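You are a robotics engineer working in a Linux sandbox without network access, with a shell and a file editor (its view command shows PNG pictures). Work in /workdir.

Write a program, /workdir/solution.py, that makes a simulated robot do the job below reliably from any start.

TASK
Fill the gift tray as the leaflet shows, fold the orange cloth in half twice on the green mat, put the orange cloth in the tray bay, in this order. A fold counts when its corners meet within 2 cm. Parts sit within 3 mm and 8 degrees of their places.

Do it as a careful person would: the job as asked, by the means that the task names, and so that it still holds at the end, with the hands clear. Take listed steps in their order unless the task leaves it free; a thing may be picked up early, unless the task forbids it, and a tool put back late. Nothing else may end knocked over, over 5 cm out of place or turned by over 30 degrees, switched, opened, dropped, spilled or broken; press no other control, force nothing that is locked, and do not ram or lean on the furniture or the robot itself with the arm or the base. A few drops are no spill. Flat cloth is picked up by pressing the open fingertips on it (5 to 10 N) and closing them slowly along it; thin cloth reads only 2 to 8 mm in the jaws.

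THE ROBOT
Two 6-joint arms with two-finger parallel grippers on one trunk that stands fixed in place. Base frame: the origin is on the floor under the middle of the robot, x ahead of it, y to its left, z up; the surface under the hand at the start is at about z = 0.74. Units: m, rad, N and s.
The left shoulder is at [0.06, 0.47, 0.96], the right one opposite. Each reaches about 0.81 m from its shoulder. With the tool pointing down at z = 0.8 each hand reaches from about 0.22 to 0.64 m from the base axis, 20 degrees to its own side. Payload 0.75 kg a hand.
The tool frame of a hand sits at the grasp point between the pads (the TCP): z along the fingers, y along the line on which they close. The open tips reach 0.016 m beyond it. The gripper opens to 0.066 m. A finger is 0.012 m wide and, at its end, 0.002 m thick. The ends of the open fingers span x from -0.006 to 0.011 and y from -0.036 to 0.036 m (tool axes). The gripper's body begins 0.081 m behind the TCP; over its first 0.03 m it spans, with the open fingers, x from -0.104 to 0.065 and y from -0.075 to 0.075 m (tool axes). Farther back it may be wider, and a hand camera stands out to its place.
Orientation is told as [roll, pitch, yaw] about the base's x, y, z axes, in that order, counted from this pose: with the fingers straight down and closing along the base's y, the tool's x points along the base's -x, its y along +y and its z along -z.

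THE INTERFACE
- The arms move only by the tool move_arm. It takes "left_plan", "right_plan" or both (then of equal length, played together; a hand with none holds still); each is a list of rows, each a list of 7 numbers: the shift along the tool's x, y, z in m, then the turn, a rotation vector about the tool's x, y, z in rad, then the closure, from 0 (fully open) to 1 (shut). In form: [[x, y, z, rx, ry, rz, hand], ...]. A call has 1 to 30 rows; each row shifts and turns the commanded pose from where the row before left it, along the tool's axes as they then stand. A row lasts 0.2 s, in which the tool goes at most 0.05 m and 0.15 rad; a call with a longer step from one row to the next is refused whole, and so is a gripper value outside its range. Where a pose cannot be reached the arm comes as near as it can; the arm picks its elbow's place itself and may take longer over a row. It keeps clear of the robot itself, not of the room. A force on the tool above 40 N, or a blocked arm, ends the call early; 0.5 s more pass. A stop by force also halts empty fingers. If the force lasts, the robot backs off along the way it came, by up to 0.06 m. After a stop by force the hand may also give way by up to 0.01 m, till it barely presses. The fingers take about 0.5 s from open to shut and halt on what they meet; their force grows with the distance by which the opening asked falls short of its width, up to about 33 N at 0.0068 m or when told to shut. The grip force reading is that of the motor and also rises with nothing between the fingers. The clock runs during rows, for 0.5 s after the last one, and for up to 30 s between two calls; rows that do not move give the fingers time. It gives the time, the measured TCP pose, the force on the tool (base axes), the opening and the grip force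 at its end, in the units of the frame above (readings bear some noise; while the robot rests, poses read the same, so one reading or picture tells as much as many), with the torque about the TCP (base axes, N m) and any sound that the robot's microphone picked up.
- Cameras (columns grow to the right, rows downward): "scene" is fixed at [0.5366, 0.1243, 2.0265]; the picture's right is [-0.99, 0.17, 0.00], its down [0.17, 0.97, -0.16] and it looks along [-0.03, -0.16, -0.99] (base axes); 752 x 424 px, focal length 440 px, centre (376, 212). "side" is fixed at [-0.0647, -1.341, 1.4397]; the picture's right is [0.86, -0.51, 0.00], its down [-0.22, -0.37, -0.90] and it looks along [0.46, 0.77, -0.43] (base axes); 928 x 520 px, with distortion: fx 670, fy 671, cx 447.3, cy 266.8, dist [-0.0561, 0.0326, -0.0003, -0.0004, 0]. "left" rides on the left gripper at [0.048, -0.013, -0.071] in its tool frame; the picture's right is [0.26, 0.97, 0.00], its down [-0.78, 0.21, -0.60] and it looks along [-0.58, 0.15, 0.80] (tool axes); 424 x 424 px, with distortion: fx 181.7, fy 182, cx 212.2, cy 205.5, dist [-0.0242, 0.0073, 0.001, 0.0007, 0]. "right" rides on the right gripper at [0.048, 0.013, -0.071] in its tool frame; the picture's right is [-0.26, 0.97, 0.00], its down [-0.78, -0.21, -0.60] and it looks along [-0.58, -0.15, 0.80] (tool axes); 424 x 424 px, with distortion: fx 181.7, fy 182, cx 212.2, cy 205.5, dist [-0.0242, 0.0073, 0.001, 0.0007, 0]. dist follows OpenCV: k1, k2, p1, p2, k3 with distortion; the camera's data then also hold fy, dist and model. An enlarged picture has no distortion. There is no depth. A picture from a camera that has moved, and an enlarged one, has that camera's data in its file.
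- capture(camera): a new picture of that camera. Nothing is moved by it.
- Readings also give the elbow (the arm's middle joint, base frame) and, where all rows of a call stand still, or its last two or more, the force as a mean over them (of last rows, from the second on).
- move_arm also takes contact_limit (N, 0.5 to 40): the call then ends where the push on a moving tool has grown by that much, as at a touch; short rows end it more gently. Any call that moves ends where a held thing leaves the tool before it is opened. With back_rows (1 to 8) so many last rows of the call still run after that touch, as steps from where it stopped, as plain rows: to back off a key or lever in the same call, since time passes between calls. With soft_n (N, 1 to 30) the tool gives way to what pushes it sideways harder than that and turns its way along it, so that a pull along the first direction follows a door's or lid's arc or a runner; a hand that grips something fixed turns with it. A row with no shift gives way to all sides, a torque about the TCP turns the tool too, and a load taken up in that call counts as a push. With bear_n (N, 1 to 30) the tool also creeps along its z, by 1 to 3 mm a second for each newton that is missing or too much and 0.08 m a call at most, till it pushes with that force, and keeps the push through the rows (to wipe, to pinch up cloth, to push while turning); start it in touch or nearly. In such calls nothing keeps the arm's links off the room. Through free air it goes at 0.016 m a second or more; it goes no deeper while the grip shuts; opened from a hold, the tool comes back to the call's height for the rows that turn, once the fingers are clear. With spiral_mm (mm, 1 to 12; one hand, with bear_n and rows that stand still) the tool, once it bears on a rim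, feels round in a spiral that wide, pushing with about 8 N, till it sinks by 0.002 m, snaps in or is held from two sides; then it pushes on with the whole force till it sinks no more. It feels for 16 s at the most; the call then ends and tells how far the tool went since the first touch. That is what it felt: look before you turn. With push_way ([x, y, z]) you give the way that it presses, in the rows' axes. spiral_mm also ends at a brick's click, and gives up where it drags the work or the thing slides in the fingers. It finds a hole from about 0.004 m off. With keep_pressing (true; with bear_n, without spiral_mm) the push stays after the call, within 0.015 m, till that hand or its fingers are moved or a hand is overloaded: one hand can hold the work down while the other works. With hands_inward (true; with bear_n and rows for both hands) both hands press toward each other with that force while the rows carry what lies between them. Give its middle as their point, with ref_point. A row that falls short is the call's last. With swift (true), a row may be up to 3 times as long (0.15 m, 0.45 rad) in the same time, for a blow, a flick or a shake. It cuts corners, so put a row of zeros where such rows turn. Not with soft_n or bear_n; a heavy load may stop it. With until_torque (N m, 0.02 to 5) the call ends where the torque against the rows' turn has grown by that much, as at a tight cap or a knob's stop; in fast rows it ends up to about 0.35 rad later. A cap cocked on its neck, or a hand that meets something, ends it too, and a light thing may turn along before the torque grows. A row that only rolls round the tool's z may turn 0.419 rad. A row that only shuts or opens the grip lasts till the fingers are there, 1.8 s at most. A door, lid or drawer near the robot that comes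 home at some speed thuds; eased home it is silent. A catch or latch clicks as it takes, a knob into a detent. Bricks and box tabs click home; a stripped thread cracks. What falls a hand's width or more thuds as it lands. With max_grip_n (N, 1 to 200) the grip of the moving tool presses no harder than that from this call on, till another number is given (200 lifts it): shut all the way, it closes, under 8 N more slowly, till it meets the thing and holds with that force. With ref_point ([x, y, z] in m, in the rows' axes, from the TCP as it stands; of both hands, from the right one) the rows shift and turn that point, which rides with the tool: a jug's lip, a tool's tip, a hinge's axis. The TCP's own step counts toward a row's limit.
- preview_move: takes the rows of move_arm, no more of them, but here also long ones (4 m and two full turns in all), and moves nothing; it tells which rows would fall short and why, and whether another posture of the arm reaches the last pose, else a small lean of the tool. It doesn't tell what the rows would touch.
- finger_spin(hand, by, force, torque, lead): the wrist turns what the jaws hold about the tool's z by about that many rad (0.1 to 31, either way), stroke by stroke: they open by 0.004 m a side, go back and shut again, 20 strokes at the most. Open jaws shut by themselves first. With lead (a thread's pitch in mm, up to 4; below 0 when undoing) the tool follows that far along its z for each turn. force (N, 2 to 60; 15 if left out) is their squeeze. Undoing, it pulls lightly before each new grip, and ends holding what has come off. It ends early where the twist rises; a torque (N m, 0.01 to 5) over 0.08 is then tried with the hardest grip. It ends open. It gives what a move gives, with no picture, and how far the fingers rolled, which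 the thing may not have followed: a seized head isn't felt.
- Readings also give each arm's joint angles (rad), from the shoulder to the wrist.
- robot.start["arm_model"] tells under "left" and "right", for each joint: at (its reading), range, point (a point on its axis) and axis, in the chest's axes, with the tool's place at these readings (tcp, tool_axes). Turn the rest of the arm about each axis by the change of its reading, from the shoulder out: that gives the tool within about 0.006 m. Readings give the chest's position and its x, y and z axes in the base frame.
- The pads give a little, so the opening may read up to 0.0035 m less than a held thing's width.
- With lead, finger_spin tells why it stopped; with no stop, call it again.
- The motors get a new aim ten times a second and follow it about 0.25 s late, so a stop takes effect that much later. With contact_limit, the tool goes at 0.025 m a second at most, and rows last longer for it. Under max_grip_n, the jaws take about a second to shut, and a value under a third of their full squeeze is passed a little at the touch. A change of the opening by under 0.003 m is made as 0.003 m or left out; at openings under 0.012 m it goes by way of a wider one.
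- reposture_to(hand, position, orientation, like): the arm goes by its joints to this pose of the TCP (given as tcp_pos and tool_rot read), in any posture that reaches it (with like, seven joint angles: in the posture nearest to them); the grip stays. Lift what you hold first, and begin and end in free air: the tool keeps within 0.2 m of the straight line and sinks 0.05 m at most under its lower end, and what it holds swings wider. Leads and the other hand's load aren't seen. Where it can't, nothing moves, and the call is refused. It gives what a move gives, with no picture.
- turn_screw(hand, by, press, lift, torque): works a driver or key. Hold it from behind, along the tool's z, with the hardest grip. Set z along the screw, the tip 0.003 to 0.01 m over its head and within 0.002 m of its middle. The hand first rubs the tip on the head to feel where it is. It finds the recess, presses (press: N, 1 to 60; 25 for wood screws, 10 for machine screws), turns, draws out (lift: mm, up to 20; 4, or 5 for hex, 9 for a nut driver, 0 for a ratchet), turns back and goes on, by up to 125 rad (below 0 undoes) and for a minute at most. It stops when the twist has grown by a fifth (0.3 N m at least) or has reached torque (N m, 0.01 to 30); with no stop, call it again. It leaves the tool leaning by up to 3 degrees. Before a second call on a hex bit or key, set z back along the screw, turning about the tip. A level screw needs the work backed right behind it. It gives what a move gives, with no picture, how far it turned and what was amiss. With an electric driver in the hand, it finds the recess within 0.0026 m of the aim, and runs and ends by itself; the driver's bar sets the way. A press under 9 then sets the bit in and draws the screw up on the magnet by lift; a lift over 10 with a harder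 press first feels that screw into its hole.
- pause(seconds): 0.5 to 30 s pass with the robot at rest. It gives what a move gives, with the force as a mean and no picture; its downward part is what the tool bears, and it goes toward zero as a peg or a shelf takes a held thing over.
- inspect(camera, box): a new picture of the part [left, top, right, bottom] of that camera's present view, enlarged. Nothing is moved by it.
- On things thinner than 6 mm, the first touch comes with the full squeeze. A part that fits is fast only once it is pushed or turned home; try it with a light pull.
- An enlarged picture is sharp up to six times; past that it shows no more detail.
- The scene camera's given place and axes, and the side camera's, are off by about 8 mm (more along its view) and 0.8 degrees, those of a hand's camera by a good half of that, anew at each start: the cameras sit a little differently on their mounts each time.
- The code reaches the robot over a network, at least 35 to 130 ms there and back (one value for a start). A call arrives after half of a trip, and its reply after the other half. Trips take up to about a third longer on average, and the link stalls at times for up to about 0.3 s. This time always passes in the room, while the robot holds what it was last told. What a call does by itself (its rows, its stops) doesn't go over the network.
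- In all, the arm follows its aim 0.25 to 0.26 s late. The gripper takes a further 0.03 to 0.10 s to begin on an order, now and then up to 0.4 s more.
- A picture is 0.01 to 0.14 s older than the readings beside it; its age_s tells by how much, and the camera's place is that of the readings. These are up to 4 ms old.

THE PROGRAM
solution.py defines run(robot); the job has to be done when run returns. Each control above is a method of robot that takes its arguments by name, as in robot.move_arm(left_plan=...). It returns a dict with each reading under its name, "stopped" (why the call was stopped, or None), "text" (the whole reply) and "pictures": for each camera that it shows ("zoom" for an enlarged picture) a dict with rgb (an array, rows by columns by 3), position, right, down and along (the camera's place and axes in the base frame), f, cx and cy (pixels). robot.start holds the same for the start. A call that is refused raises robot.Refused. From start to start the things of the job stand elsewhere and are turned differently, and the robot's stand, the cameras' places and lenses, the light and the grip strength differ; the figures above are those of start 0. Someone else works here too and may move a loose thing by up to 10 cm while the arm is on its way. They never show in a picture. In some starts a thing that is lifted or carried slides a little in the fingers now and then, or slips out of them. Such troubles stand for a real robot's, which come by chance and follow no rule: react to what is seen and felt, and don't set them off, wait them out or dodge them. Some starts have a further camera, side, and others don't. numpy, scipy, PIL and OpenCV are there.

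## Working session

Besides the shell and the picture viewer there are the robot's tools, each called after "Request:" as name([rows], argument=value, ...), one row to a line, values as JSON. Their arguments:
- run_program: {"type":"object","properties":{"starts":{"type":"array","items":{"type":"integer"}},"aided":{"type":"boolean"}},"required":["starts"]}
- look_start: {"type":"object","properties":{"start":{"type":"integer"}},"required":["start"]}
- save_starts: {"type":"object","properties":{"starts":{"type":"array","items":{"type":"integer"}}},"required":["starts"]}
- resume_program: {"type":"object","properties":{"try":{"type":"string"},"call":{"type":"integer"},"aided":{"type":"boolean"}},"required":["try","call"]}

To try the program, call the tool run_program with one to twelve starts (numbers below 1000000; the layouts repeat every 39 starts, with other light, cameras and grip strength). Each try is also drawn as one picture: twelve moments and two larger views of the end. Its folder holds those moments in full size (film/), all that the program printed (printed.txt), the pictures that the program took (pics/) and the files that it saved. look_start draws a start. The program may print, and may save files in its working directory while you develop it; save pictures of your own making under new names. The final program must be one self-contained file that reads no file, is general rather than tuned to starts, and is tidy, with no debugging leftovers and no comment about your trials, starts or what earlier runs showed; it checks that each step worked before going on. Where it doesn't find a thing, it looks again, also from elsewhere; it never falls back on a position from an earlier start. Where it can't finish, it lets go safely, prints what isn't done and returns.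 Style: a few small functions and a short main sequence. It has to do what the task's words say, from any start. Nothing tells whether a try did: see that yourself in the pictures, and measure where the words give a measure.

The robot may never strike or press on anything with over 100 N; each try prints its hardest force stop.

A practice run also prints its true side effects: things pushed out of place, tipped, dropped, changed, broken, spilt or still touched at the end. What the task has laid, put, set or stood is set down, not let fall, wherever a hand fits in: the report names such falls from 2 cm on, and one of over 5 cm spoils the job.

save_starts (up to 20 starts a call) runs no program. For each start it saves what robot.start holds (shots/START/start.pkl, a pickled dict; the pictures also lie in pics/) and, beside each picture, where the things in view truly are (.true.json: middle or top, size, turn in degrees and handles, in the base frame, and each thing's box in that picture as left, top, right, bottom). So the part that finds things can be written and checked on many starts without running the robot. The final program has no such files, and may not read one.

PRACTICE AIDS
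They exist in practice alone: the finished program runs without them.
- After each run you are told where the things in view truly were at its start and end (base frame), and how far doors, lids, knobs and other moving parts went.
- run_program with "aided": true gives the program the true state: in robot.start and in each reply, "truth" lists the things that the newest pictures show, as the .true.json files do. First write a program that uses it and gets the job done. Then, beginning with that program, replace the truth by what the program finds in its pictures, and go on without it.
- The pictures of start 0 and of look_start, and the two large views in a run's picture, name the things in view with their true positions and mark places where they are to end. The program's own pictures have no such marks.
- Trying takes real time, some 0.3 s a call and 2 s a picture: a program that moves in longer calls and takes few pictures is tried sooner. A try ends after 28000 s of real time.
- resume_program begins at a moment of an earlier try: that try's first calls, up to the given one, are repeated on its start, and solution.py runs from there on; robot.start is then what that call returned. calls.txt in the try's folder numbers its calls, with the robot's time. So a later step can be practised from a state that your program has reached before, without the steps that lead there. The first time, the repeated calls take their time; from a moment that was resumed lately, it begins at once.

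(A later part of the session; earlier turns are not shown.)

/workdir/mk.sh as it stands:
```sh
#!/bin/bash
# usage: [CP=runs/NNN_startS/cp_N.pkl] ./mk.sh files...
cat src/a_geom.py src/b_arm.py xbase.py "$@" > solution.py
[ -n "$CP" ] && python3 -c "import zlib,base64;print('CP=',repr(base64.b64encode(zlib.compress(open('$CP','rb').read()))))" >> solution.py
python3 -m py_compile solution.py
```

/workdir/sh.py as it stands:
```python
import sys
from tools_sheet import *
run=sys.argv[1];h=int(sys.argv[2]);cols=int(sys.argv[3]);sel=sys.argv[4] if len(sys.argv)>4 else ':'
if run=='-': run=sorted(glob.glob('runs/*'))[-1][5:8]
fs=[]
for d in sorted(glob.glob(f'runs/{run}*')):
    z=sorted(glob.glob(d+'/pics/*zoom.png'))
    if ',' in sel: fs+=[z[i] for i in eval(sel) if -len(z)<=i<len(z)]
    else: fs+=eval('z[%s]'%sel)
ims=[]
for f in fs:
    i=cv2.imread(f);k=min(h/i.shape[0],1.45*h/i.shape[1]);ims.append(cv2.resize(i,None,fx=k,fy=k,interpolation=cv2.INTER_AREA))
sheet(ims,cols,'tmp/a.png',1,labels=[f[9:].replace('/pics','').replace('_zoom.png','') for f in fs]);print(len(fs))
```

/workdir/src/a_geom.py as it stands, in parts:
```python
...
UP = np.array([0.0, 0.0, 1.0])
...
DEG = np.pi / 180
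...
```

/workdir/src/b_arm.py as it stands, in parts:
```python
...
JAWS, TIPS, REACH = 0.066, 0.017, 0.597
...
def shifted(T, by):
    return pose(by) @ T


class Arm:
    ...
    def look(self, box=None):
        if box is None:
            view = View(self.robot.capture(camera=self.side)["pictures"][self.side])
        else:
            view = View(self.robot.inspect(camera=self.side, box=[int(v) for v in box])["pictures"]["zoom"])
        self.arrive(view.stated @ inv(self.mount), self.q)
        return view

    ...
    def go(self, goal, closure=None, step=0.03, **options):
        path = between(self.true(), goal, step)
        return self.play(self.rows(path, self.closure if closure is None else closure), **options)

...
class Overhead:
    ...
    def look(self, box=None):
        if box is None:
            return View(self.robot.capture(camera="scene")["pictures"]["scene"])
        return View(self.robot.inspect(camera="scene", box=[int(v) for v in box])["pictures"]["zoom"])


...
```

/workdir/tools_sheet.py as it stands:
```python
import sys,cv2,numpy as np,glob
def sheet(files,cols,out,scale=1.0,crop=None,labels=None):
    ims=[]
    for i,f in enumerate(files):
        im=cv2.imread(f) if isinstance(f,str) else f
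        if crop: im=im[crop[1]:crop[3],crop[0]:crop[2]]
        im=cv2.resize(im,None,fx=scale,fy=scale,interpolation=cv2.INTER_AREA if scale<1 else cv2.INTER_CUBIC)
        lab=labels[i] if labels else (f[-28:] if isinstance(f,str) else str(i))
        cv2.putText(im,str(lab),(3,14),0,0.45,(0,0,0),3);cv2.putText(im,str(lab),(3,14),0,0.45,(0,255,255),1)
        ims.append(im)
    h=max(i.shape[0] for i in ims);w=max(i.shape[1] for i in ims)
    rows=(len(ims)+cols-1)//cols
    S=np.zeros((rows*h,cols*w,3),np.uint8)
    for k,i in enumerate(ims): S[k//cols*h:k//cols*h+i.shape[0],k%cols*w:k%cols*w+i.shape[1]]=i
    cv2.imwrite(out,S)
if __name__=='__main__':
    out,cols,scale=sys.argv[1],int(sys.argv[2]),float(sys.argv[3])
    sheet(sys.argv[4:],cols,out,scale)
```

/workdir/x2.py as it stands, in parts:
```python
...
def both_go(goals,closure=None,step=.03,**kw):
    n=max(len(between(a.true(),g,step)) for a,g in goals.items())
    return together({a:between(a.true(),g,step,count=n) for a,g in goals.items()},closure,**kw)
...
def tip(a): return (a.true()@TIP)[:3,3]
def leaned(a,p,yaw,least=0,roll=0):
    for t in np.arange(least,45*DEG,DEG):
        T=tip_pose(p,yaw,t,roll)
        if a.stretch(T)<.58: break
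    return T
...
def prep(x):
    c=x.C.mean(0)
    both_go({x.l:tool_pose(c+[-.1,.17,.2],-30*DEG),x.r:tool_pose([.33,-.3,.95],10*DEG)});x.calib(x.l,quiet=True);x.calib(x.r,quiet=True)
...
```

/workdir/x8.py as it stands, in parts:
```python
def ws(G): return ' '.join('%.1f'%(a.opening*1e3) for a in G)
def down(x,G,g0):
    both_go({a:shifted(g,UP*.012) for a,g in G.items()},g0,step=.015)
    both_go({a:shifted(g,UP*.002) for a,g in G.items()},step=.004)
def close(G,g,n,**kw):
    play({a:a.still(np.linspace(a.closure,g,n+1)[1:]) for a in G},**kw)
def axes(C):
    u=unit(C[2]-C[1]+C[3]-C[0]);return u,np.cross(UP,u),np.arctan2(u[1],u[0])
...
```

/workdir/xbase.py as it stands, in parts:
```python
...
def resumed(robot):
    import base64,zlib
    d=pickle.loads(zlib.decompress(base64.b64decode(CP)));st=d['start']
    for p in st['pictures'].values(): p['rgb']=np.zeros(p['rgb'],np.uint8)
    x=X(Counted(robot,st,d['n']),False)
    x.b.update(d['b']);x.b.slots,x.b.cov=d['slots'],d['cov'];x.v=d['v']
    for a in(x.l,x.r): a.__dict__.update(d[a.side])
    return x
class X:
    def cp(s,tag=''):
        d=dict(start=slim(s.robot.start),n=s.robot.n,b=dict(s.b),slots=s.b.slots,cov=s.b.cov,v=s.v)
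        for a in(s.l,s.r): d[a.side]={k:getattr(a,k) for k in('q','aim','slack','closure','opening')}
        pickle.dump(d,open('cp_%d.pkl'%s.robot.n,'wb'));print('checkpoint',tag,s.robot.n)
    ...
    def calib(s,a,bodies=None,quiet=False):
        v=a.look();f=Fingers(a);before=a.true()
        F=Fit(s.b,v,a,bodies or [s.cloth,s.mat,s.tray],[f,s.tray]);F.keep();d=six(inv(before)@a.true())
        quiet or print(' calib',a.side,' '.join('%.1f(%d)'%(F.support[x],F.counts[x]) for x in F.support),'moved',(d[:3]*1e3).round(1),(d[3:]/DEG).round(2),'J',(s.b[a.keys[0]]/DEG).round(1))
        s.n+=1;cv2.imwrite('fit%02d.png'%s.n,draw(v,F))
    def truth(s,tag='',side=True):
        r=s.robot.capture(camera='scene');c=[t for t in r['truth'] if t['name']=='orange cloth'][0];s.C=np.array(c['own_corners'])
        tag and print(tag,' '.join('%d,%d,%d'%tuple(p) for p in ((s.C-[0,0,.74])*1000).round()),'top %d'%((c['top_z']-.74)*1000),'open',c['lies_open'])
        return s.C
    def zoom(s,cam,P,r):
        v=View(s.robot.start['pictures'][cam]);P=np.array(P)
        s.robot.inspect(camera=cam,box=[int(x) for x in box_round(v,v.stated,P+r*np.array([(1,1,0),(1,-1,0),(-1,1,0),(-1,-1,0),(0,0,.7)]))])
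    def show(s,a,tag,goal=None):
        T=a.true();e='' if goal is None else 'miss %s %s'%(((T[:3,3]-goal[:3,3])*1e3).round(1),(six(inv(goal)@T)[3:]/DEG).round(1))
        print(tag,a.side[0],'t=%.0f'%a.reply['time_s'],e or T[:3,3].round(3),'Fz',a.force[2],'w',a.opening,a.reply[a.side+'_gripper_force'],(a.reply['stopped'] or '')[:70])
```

View /workdir/tmp/a.png

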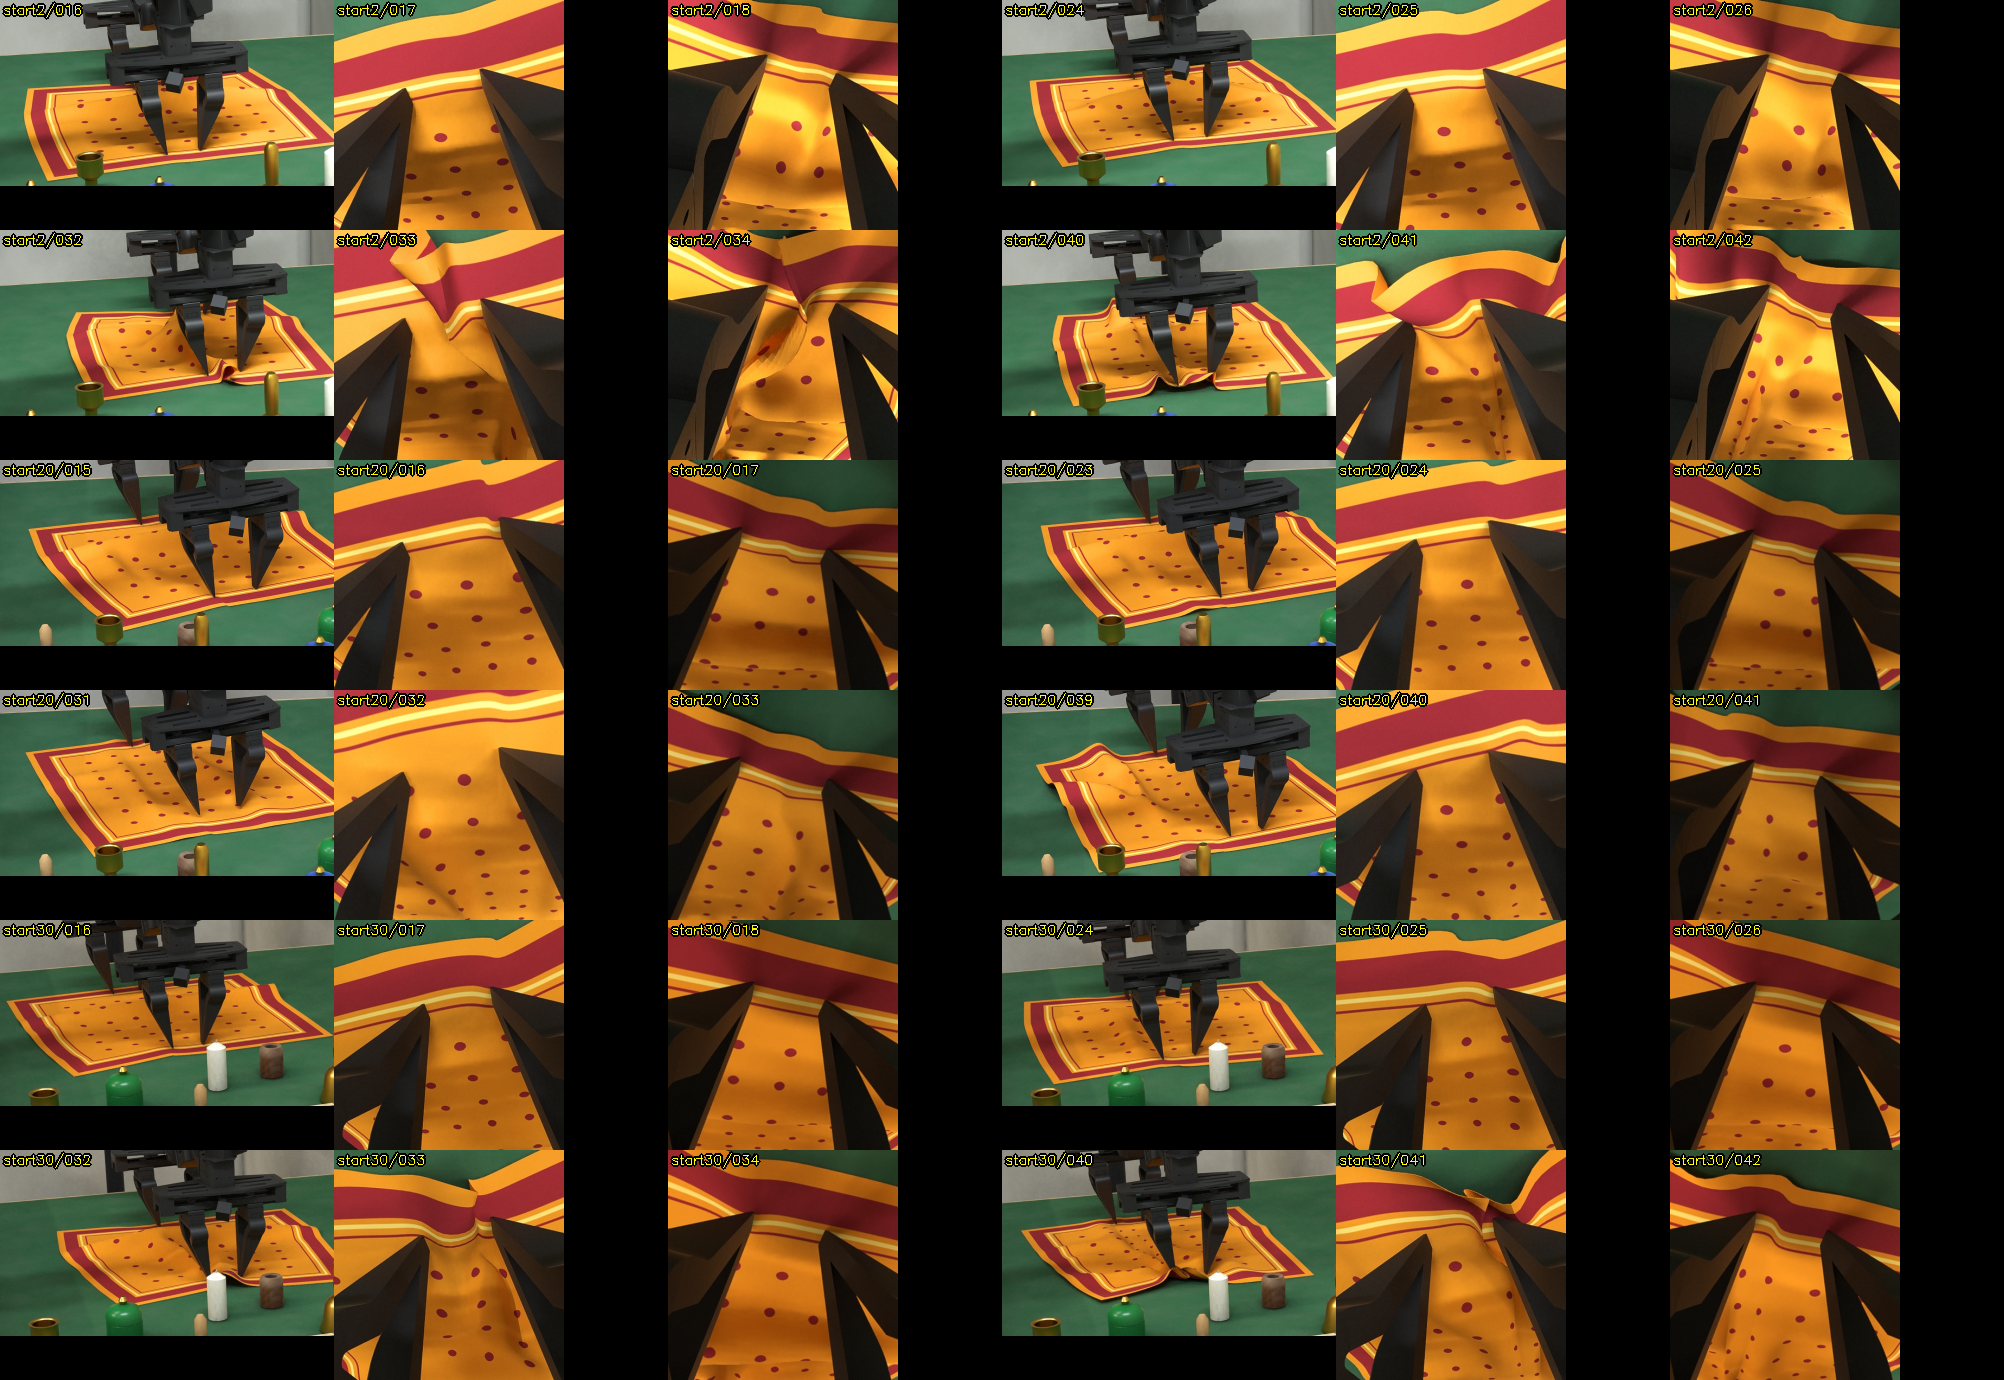

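```bash
cd /workdir && cat > x13r.py <<'E'
def touch(a,G,limit=2):
    a.go(shifted(G,UP*.012),step=.03);a.go(shifted(G,UP*.004),step=.004)
def run(robot):
    x=resumed(robot);l,r=x.l,x.r
    C=x.truth('start');u=np.array([1.,0,0]);v=np.array([0,1.,0])
    P={r:C[0]+u*.02+v*.04,l:C[3]+u*.02-v*.04};sg={l:1,r:-1}
    G={a:leaned(a,P[a],-sg[a]*90*DEG) for a in P}
    both_go({a:shifted(g,UP*.05) for a,g in G.items()},1)
    for a in G: x.calib(a,[x.mat,x.tray])
    both_go({a:shifted(g,UP*.012) for a,g in G.items()},step=.015)
    both_go({a:shifted(g,UP*.004) for a,g in G.items()},step=.004);x.cp('near')
    for k,z in enumerate([.002,0,-.002,-.005]):
        both_go({a:shifted(g,UP*z) for a,g in G.items()},step=.004)
        G={a:shifted(g,-u*.02) for a,g in G.items()}
        both_go({a:shifted(g,UP*z) for a,g in G.items()},step=.005)
        for a in G: x.show(a,'z%.0f'%(z*1e3),G[a])
        x.truth('  slid');x.zoom('side',[.45,0,.74],.15)
E
CP=runs/022_start20/cp_29.pkl ./mk.sh x2.py x8.py x13r.py
```

```text
(no output)
```

Request:
resume_program(try="022_start20", call=29, aided=true)

```text
start 20: the program ran to its end; ended at 68 s after 22 calls; force stops 0; side effects: gift cloth is still touched; picture: runs/024_start20/film.png
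truly, at the start (base frame, m): incense stand middle [0.441, -0.216, 0.757], turned 123.0 degrees; blue powder jar middle [0.556, -0.294, 0.765], turned 106.0 degrees; brass bell middle [0.447, -0.288, 0.779], turned -110.0 degrees; green powder jar middle [0.585, -0.22, 0.765], turned -39.0 degrees; brass candlestick middle [0.362, -0.216, 0.763], turned 79.0 degrees; white candle middle [0.36, -0.303, 0.765], turned -97.0 degrees; stubby incense stick middle [0.3, -0.198, 0.758], turned -62.0 degrees; orange cloth middle [0.436, 0.045, 0.742], its own corners [[0.227, 0.156, 0.74], [0.318, -0.161, 0.74], [0.645, -0.068, 0.74], [0.554, 0.25, 0.74]], 100% lying open; green mat top [0.547, -0.18, 0.74], turned -90.0 degrees; tray bay top [0.365, -0.485, 0.745], turned -90.0 degrees; red-lined gift tray middle [0.396, -0.485, 0.752], turned -90.0 degrees
truly, at the end (base frame, m): incense stand middle [0.441, -0.216, 0.757], turned 123.0 degrees; blue powder jar middle [0.556, -0.294, 0.765], turned 106.0 degrees; brass bell middle [0.447, -0.288, 0.779], turned -110.0 degrees; green powder jar middle [0.585, -0.22, 0.765], turned -39.0 degrees; brass candlestick middle [0.362, -0.216, 0.763], turned 79.0 degrees; white candle middle [0.36, -0.303, 0.765], turned -97.0 degrees; stubby incense stick middle [0.3, -0.198, 0.758], turned -62.0 degrees; orange cloth middle [0.406, 0.023, 0.742], its own corners [[0.376, -0.154, 0.742], [0.288, -0.134, 0.74], [0.313, 0.201, 0.742], [0.362, 0.172, 0.745]], 59% lying open; green mat top [0.547, -0.18, 0.74], turned -90.0 degrees; tray bay top [0.365, -0.485, 0.745], turned -90.0 degrees; red-lined gift tray middle [0.396, -0.485, 0.752], turned -90.0 degrees
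truly, parts that move: floor fan vanes turns from 0 (shut) to 180 (open) degrees: 0 at the start, 0 to 0 on the way, 0 at the end
start 441,-157,0 351,-136,0 374,200,0 431,174,1 top 21 open 0.6
 calib right 0.0(0) 0.0(0) moved [0. 0. 0.] [0. 0. 0.] J [ 0.2 -0.8  0.6  0.7 -1.2  5.3]
 calib left 0.3(27) 0.1(85) moved [-0.1 -0.3  0. ] [ 0.09 -0.02  0.05] J [ 0.2 -0.1  0.1 -0.7 -0.  -4.3]
checkpoint near 35
z2 r t=60 miss [ 2.8 -1.6  2.9] [ 0.  -0.4  0.6] Fz 0.2 w 0.0 18.4 
z2 l t=60 miss [ 0.9  1.1 -0.2] [-0.1  0.2  0.1] Fz -0.2 w 0.0 17.2 
  slid 422,-158,2 333,-135,0 358,200,0 414,174,1 top 19 open 0.6
z0 r t=62 miss [2.8 0.3 2.7] [ 0.4 -0.2 -0.1] Fz 2.9 w 0.0 19.5 
z0 l t=62 miss [ 0.8 -0.1 -0.3] [-0.1  0.2 -0.1] Fz -0.1 w 0.0 17.5 
  slid 402,-155,0 314,-135,0 338,200,0 394,173,2 top 19 open 0.6
z-2 r t=65 miss [2.1 0.4 2.7] [ 0.7 -0.6  0.1] Fz 9.5 w 0.0 18.2 
z-2 l t=65 miss [ 0.1 -0.6 -0.2] [-0.1 -0.5 -0.3] Fz 0.2 w 0.0 17.3 
  slid 381,-154,0 293,-134,0 318,200,0 373,172,1 top 21 open 0.59
z-5 r t=68 miss [16.2  0.2  2.5] [ 1.9 -1.3  0.5] Fz 22.1 w 0.0 19.1 
z-5 l t=68 miss [ 8.8  0.4 -0.6] [-0.8 -0.7 -0.5] Fz 3.5 w 0.0 17.7 
  slid 376,-154,2 288,-134,0 313,201,2 362,172,5 top 21 open 0.59
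```

```bash
cd /workdir && python3 sh.py - 300 4
```

```text
5
```

```bash
cd /workdir && cat > x14r.py <<'E'
def run(robot):
    x=X(robot);prep(x);l,r=x.l,x.r
    V={30:(.047,.003,.003),20:(.047,.008,.008),2:(.066,.003,.003),15:(.047,.024,.024),21:(.036,.004,.004),27:(.055,.004,.004)}[x.id];g0=1-V[0]/JAWS
    for k,off in enumerate((0,.0971,-.0971)):
        C=x.truth();u,v,yaw=axes(C)
        L,R=[((C[0]+C[3])/2,(C[1]+C[2])/2),(C[0]+u*.0729,C[1]+u*.0729),(C[3]-u*.0729,C[2]-u*.0729)][k]
        G={l:leaned(l,L-v*V[1],yaw-90*DEG),r:leaned(r,R+v*V[2],yaw+90*DEG)}
        both_go({a:shifted(g,UP*.08) for a,g in G.items()},g0)
        for a in G: k or x.calib(a,quiet=True)
        down(x,G,g0);close(G,g0,4,bear_n=3)
        close(G,(1+g0)/2,6,bear_n=3);w=ws(G);r.look([126,76,298,248]);l.look([126,76,298,248])
        close(G,1,8,bear_n=3)
        if max(a.opening for a in G)>.006: close(G,1,4,bear_n=3)
        w2=ws(G);F=[a.force[2] for a in G]
        both_go({a:shifted(G[a],UP*.04) for a in G},step=.015);both_go({a:shifted(G[a],UP*.04) for a in G})
        C=x.truth();print('RESULT',V,k,w,'|',w2,'|',ws(G),F,'lengths',[round(1e3*abs((C[i]-tip(a))@u)) for a,i in((l,0),(l,3),(r,1),(r,2))]);x.zoom('side',tip(r)+v*.04-UP*.03,.08)
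        both_go({a:shifted(G[a],UP*.006) for a in G},step=.015);close(G,.5,2);both_go({a:shifted(G[a],UP*.08) for a in G})
E
./mk.sh x2.py x8.py x14r.py
```

```text
(no output)
```

Request:
run_program(starts=[30,20,2,15,27], aided=true)

```text
start 30: the program ran to its end; ended at 74 s after 53 calls; force stops 0; side effects: none; picture: runs/025_start30/film.png
truly, at the start (base frame, m): incense stand middle [0.526, -0.207, 0.757], turned -169.0 degrees; blue powder jar middle [0.605, -0.418, 0.765], turned 145.0 degrees; brass bell middle [0.572, -0.301, 0.779], turned 139.0 degrees; green powder jar middle [0.358, -0.265, 0.765], turned -14.0 degrees; brass candlestick middle [0.279, -0.298, 0.763], turned -128.0 degrees; white candle middle [0.461, -0.225, 0.765], turned -2.0 degrees; stubby incense stick middle [0.427, -0.302, 0.758], turned 3.0 degrees; orange cloth middle [0.439, 0.009, 0.742], its own corners [[0.257, 0.16, 0.74], [0.282, -0.168, 0.74], [0.621, -0.144, 0.74], [0.596, 0.185, 0.74]], 100% lying open; green mat top [0.547, -0.18, 0.74], turned -90.0 degrees; tray bay top [0.365, -0.485, 0.745], turned -90.0 degrees; red-lined gift tray middle [0.396, -0.485, 0.752], turned -90.0 degrees; leaflet middle [0.768, -0.468, 0.873], turned -82.0 degrees
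truly, at the end (base frame, m): incense stand middle [0.526, -0.207, 0.757], turned -169.0 degrees; blue powder jar middle [0.605, -0.418, 0.765], turned 145.0 degrees; brass bell middle [0.572, -0.301, 0.779], turned 139.0 degrees; green powder jar middle [0.358, -0.265, 0.765], turned -14.0 degrees; brass candlestick middle [0.279, -0.298, 0.763], turned -128.0 degrees; white candle middle [0.461, -0.225, 0.765], turned -2.0 degrees; stubby incense stick middle [0.427, -0.302, 0.758], turned 3.0 degrees; orange cloth middle [0.441, 0.009, 0.744], its own corners [[0.319, 0.164, 0.741], [0.364, -0.164, 0.74], [0.536, -0.151, 0.74], [0.512, 0.17, 0.742]], 59% lying open; green mat top [0.547, -0.18, 0.74], turned -90.0 degrees; tray bay top [0.365, -0.485, 0.745], turned -90.0 degrees; red-lined gift tray middle [0.396, -0.485, 0.752], turned -90.0 degrees; leaflet middle [0.768, -0.468, 0.873], turned -82.0 degrees
RESULT (0.047, 0.003, 0.003) 0 22.2 23.1 | 1.8 1.5 | 0.0 1.5 [np.float64(6.7), np.float64(6.3)] lengths [151, 140, 132, 132]
RESULT (0.047, 0.003, 0.003) 1 22.5 22.2 | 1.2 1.8 | 1.2 0.0 [np.float64(6.3), np.float64(7.5)] lengths [13, 191, 58, 186]
RESULT (0.047, 0.003, 0.003) 2 23.7 22.2 | 1.2 1.5 | 1.2 1.5 [np.float64(7.4), np.float64(6.9)] lengths [152, 16, 139, 11]

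start 20: the program ran to its end; ended at 76 s after 54 calls; force stops 0; side effects: none; picture: runs/025_start20/film.png
truly, at the start (base frame, m): incense stand middle [0.441, -0.216, 0.757], turned 123.0 degrees; blue powder jar middle [0.556, -0.294, 0.765], turned 106.0 degrees; brass bell middle [0.447, -0.288, 0.779], turned -110.0 degrees; green powder jar middle [0.585, -0.22, 0.765], turned -39.0 degrees; brass candlestick middle [0.362, -0.216, 0.763], turned 79.0 degrees; white candle middle [0.36, -0.303, 0.765], turned -97.0 degrees; stubby incense stick middle [0.3, -0.198, 0.758], turned -62.0 degrees; orange cloth middle [0.436, 0.045, 0.742], its own corners [[0.227, 0.156, 0.74], [0.318, -0.161, 0.74], [0.645, -0.068, 0.74], [0.554, 0.25, 0.74]], 100% lying open; green mat top [0.547, -0.18, 0.74], turned -90.0 degrees; tray bay top [0.365, -0.485, 0.745], turned -90.0 degrees; red-lined gift tray middle [0.396, -0.485, 0.752], turned -90.0 degrees
truly, at the end (base frame, m): incense stand middle [0.441, -0.216, 0.757], turned 123.0 degrees; blue powder jar middle [0.556, -0.294, 0.765], turned 106.0 degrees; brass bell middle [0.447, -0.288, 0.779], turned -110.0 degrees; green powder jar middle [0.585, -0.22, 0.765], turned -39.0 degrees; brass candlestick middle [0.362, -0.216, 0.763], turned 79.0 degrees; white candle middle [0.36, -0.303, 0.765], turned -97.0 degrees; stubby incense stick middle [0.3, -0.198, 0.758], turned -62.0 degrees; orange cloth middle [0.427, 0.043, 0.744], its own corners [[0.256, 0.157, 0.74], [0.375, -0.153, 0.742], [0.623, -0.06, 0.74], [0.479, 0.242, 0.74]], 78% lying open; green mat top [0.547, -0.18, 0.74], turned -90.0 degrees; tray bay top [0.365, -0.485, 0.745], turned -90.0 degrees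; leaflet middle [0.764, -0.387, 0.873], turned -81.0 degrees; red-lined gift tray middle [0.396, -0.485, 0.752], turned -90.0 degrees
RESULT (0.047, 0.008, 0.008) 0 23.6 21.8 | 1.6 1.6 | 0.0 1.6 [np.float64(5.9), np.float64(7.6)] lengths [172, 143, 130, 137]
RESULT (0.047, 0.008, 0.008) 1 22.4 21.8 | 0.0 1.8 | 0.0 0.0 [np.float64(5.6), np.float64(7.0)] lengths [52, 216, 48, 208]
RESULT (0.047, 0.008, 0.008) 2 38.0 39.0 | 0.0 0.0 | 0.0 0.0 [np.float64(6.2), np.float64(1.5)] lengths [184, 54, 180, 85]

start 2: the program ran to its end; ended at 68 s after 53 calls; force stops 0; side effects: none; picture: runs/025_start2/film.png
truly, at the start (base frame, m): incense stand middle [0.601, -0.203, 0.757], turned -21.0 degrees; blue powder jar middle [0.372, -0.249, 0.765], turned -67.0 degrees; brass bell middle [0.476, -0.261, 0.779], turned 106.0 degrees; green powder jar middle [0.256, -0.228, 0.765], turned 7.0 degrees; brass candlestick middle [0.311, -0.165, 0.763], turned -98.0 degrees; white candle middle [0.548, -0.214, 0.765], turned -125.0 degrees; stubby incense stick middle [0.307, -0.244, 0.758], turned 132.0 degrees; orange cloth middle [0.407, 0.073, 0.742], its own corners [[0.226, 0.225, 0.74], [0.249, -0.104, 0.74], [0.588, -0.081, 0.74], [0.565, 0.249, 0.74]], 100% lying open; green mat top [0.547, -0.13, 0.74], turned -90.0 degrees; tray bay top [0.365, -0.435, 0.745], turned -90.0 degrees; red-lined gift tray middle [0.396, -0.435, 0.752], turned -90.0 degrees
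truly, at the end (base frame, m): incense stand middle [0.601, -0.203, 0.757], turned -21.0 degrees; blue powder jar middle [0.372, -0.249, 0.765], turned -67.0 degrees; brass bell middle [0.476, -0.261, 0.779], turned 106.0 degrees; green powder jar middle [0.256, -0.228, 0.765], turned 7.0 degrees; brass candlestick middle [0.311, -0.165, 0.763], turned -98.0 degrees; white candle middle [0.548, -0.214, 0.765], turned -125.0 degrees; stubby incense stick middle [0.307, -0.244, 0.758], turned 132.0 degrees; orange cloth middle [0.394, 0.064, 0.745], its own corners [[0.325, 0.225, 0.74], [0.336, -0.102, 0.74], [0.488, -0.082, 0.74], [0.46, 0.238, 0.74]], 48% lying open; green mat top [0.547, -0.13, 0.74], turned -90.0 degrees; tray bay top [0.365, -0.435, 0.745], turned -90.0 degrees; red-lined gift tray middle [0.396, -0.435, 0.752], turned -90.0 degrees; leaflet middle [0.789, -0.344, 0.873], turned -88.0 degrees
RESULT (0.066, 0.003, 0.003) 0 32.9 30.8 | 1.8 0.0 | 1.8 0.0 [np.float64(5.6), np.float64(6.4)] lengths [134, 130, 139, 153]
RESULT (0.066, 0.003, 0.003) 1 31.1 33.3 | 1.8 1.8 | 1.8 1.8 [np.float64(7.2), np.float64(6.7)] lengths [16, 154, 23, 180]
RESULT (0.066, 0.003, 0.003) 2 33.3 31.5 | 0.0 1.8 | 0.0 1.8 [np.float64(5.7), np.float64(6.0)] lengths [88, 49, 129, 12]

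start 15: the program ran to its end; ended at 73 s after 53 calls; force stops 0; side effects: none; picture: runs/025_start15/film.png
truly, at the start (base frame, m): incense stand middle [0.546, -0.187, 0.757], turned 12.0 degrees; blue powder jar middle [0.389, -0.192, 0.765], turned -138.0 degrees; brass bell middle [0.647, -0.26, 0.779], turned -146.0 degrees; green powder jar middle [0.542, -0.258, 0.765], turned -66.0 degrees; brass candlestick middle [0.369, -0.274, 0.763], turned 18.0 degrees; white candle middle [0.29, -0.215, 0.765], turned 85.0 degrees; stubby incense stick middle [0.472, -0.289, 0.758], turned -131.0 degrees; orange cloth middle [0.448, 0.077, 0.742], its own corners [[0.265, 0.227, 0.74], [0.292, -0.102, 0.74], [0.631, -0.074, 0.74], [0.603, 0.255, 0.74]], 100% lying open; green mat top [0.597, -0.13, 0.74], turned -90.0 degrees; tray bay top [0.415, -0.435, 0.745], turned -90.0 degrees; red-lined gift tray middle [0.446, -0.435, 0.752], turned -90.0 degrees
truly, at the end (base frame, m): incense stand middle [0.546, -0.187, 0.757], turned 12.0 degrees; blue powder jar middle [0.389, -0.192, 0.765], turned -138.0 degrees; brass bell middle [0.647, -0.26, 0.779], turned -146.0 degrees; green powder jar middle [0.542, -0.258, 0.765], turned -66.0 degrees; brass candlestick middle [0.369, -0.274, 0.763], turned 18.0 degrees; white candle middle [0.29, -0.215, 0.765], turned 85.0 degrees; stubby incense stick middle [0.472, -0.289, 0.758], turned -131.0 degrees; orange cloth middle [0.448, 0.074, 0.743], its own corners [[0.328, 0.236, 0.74], [0.353, -0.096, 0.74], [0.569, -0.087, 0.74], [0.535, 0.24, 0.74]], 64% lying open; green mat top [0.597, -0.13, 0.74], turned -90.0 degrees; tray bay top [0.415, -0.435, 0.745], turned -90.0 degrees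; leaflet middle [0.832, -0.195, 0.873], turned -93.0 degrees; red-lined gift tray middle [0.446, -0.435, 0.752], turned -90.0 degrees
RESULT (0.047, 0.024, 0.024) 0 23.0 22.3 | 1.4 1.7 | 0.0 1.7 [np.float64(6.6), np.float64(6.9)] lengths [153, 146, 126, 130]
RESULT (0.047, 0.024, 0.024) 1 23.8 23.0 | 1.4 1.9 | 0.0 0.0 [np.float64(7.7), np.float64(6.8)] lengths [53, 203, 51, 190]
RESULT (0.047, 0.024, 0.024) 2 22.3 22.3 | 1.7 1.9 | 0.0 0.0 [np.float64(5.7), np.float64(7.5)] lengths [159, 47, 171, 45]

start 27: the program ran to its end; ended at 81 s after 53 calls; force stops 0; side effects: none; picture: runs/025_start27/film.png
truly, at the start (base frame, m): incense stand middle [0.525, -0.314, 0.757], turned -153.0 degrees; blue powder jar middle [0.499, -0.257, 0.765], turned -121.0 degrees; brass bell middle [0.665, -0.249, 0.779], turned 115.0 degrees; green powder jar middle [0.668, -0.36, 0.765], turned 100.0 degrees; brass candlestick middle [0.395, -0.237, 0.763], turned -125.0 degrees; white candle middle [0.453, -0.316, 0.765], turned 129.0 degrees; stubby incense stick middle [0.568, -0.272, 0.758], turned 13.0 degrees; orange cloth middle [0.486, 0.018, 0.742], its own corners [[0.305, 0.17, 0.74], [0.327, -0.158, 0.74], [0.667, -0.136, 0.74], [0.644, 0.193, 0.74]], 100% lying open; green mat top [0.597, -0.18, 0.74], turned -90.0 degrees; tray bay top [0.415, -0.485, 0.745], turned -90.0 degrees; red-lined gift tray middle [0.446, -0.485, 0.752], turned -90.0 degrees
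truly, at the end (base frame, m): incense stand middle [0.525, -0.314, 0.757], turned -153.0 degrees; blue powder jar middle [0.499, -0.257, 0.765], turned -121.0 degrees; brass bell middle [0.665, -0.249, 0.779], turned 115.0 degrees; green powder jar middle [0.668, -0.36, 0.765], turned 100.0 degrees; brass candlestick middle [0.395, -0.237, 0.763], turned -125.0 degrees; white candle middle [0.453, -0.316, 0.765], turned 129.0 degrees; stubby incense stick middle [0.568, -0.272, 0.758], turned 13.0 degrees; orange cloth middle [0.495, 0.017, 0.744], its own corners [[0.392, 0.18, 0.74], [0.419, -0.146, 0.74], [0.578, -0.148, 0.74], [0.586, 0.181, 0.74]], 58% lying open; green mat top [0.597, -0.18, 0.74], turned -90.0 degrees; tray bay top [0.415, -0.485, 0.745], turned -90.0 degrees; leaflet middle [0.831, -0.313, 0.873], turned -89.0 degrees; red-lined gift tray middle [0.446, -0.485, 0.752], turned -90.0 degrees
RESULT (0.055, 0.004, 0.004) 0 26.2 25.7 | 1.4 0.0 | 1.4 0.0 [np.float64(6.9), np.float64(6.6)] lengths [133, 131, 140, 148]
RESULT (0.055, 0.004, 0.004) 1 26.4 27.6 | 1.7 1.7 | 1.7 0.0 [np.float64(7.2), np.float64(6.2)] lengths [25, 197, 35, 196]
RESULT (0.055, 0.004, 0.004) 2 26.9 25.7 | 0.0 1.4 | 0.0 1.4 [np.float64(6.6), np.float64(5.4)] lengths [144, 50, 128, 27]
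```

```bash
cd /workdir && python3 sh.py - 200 9
```

```text
45
```

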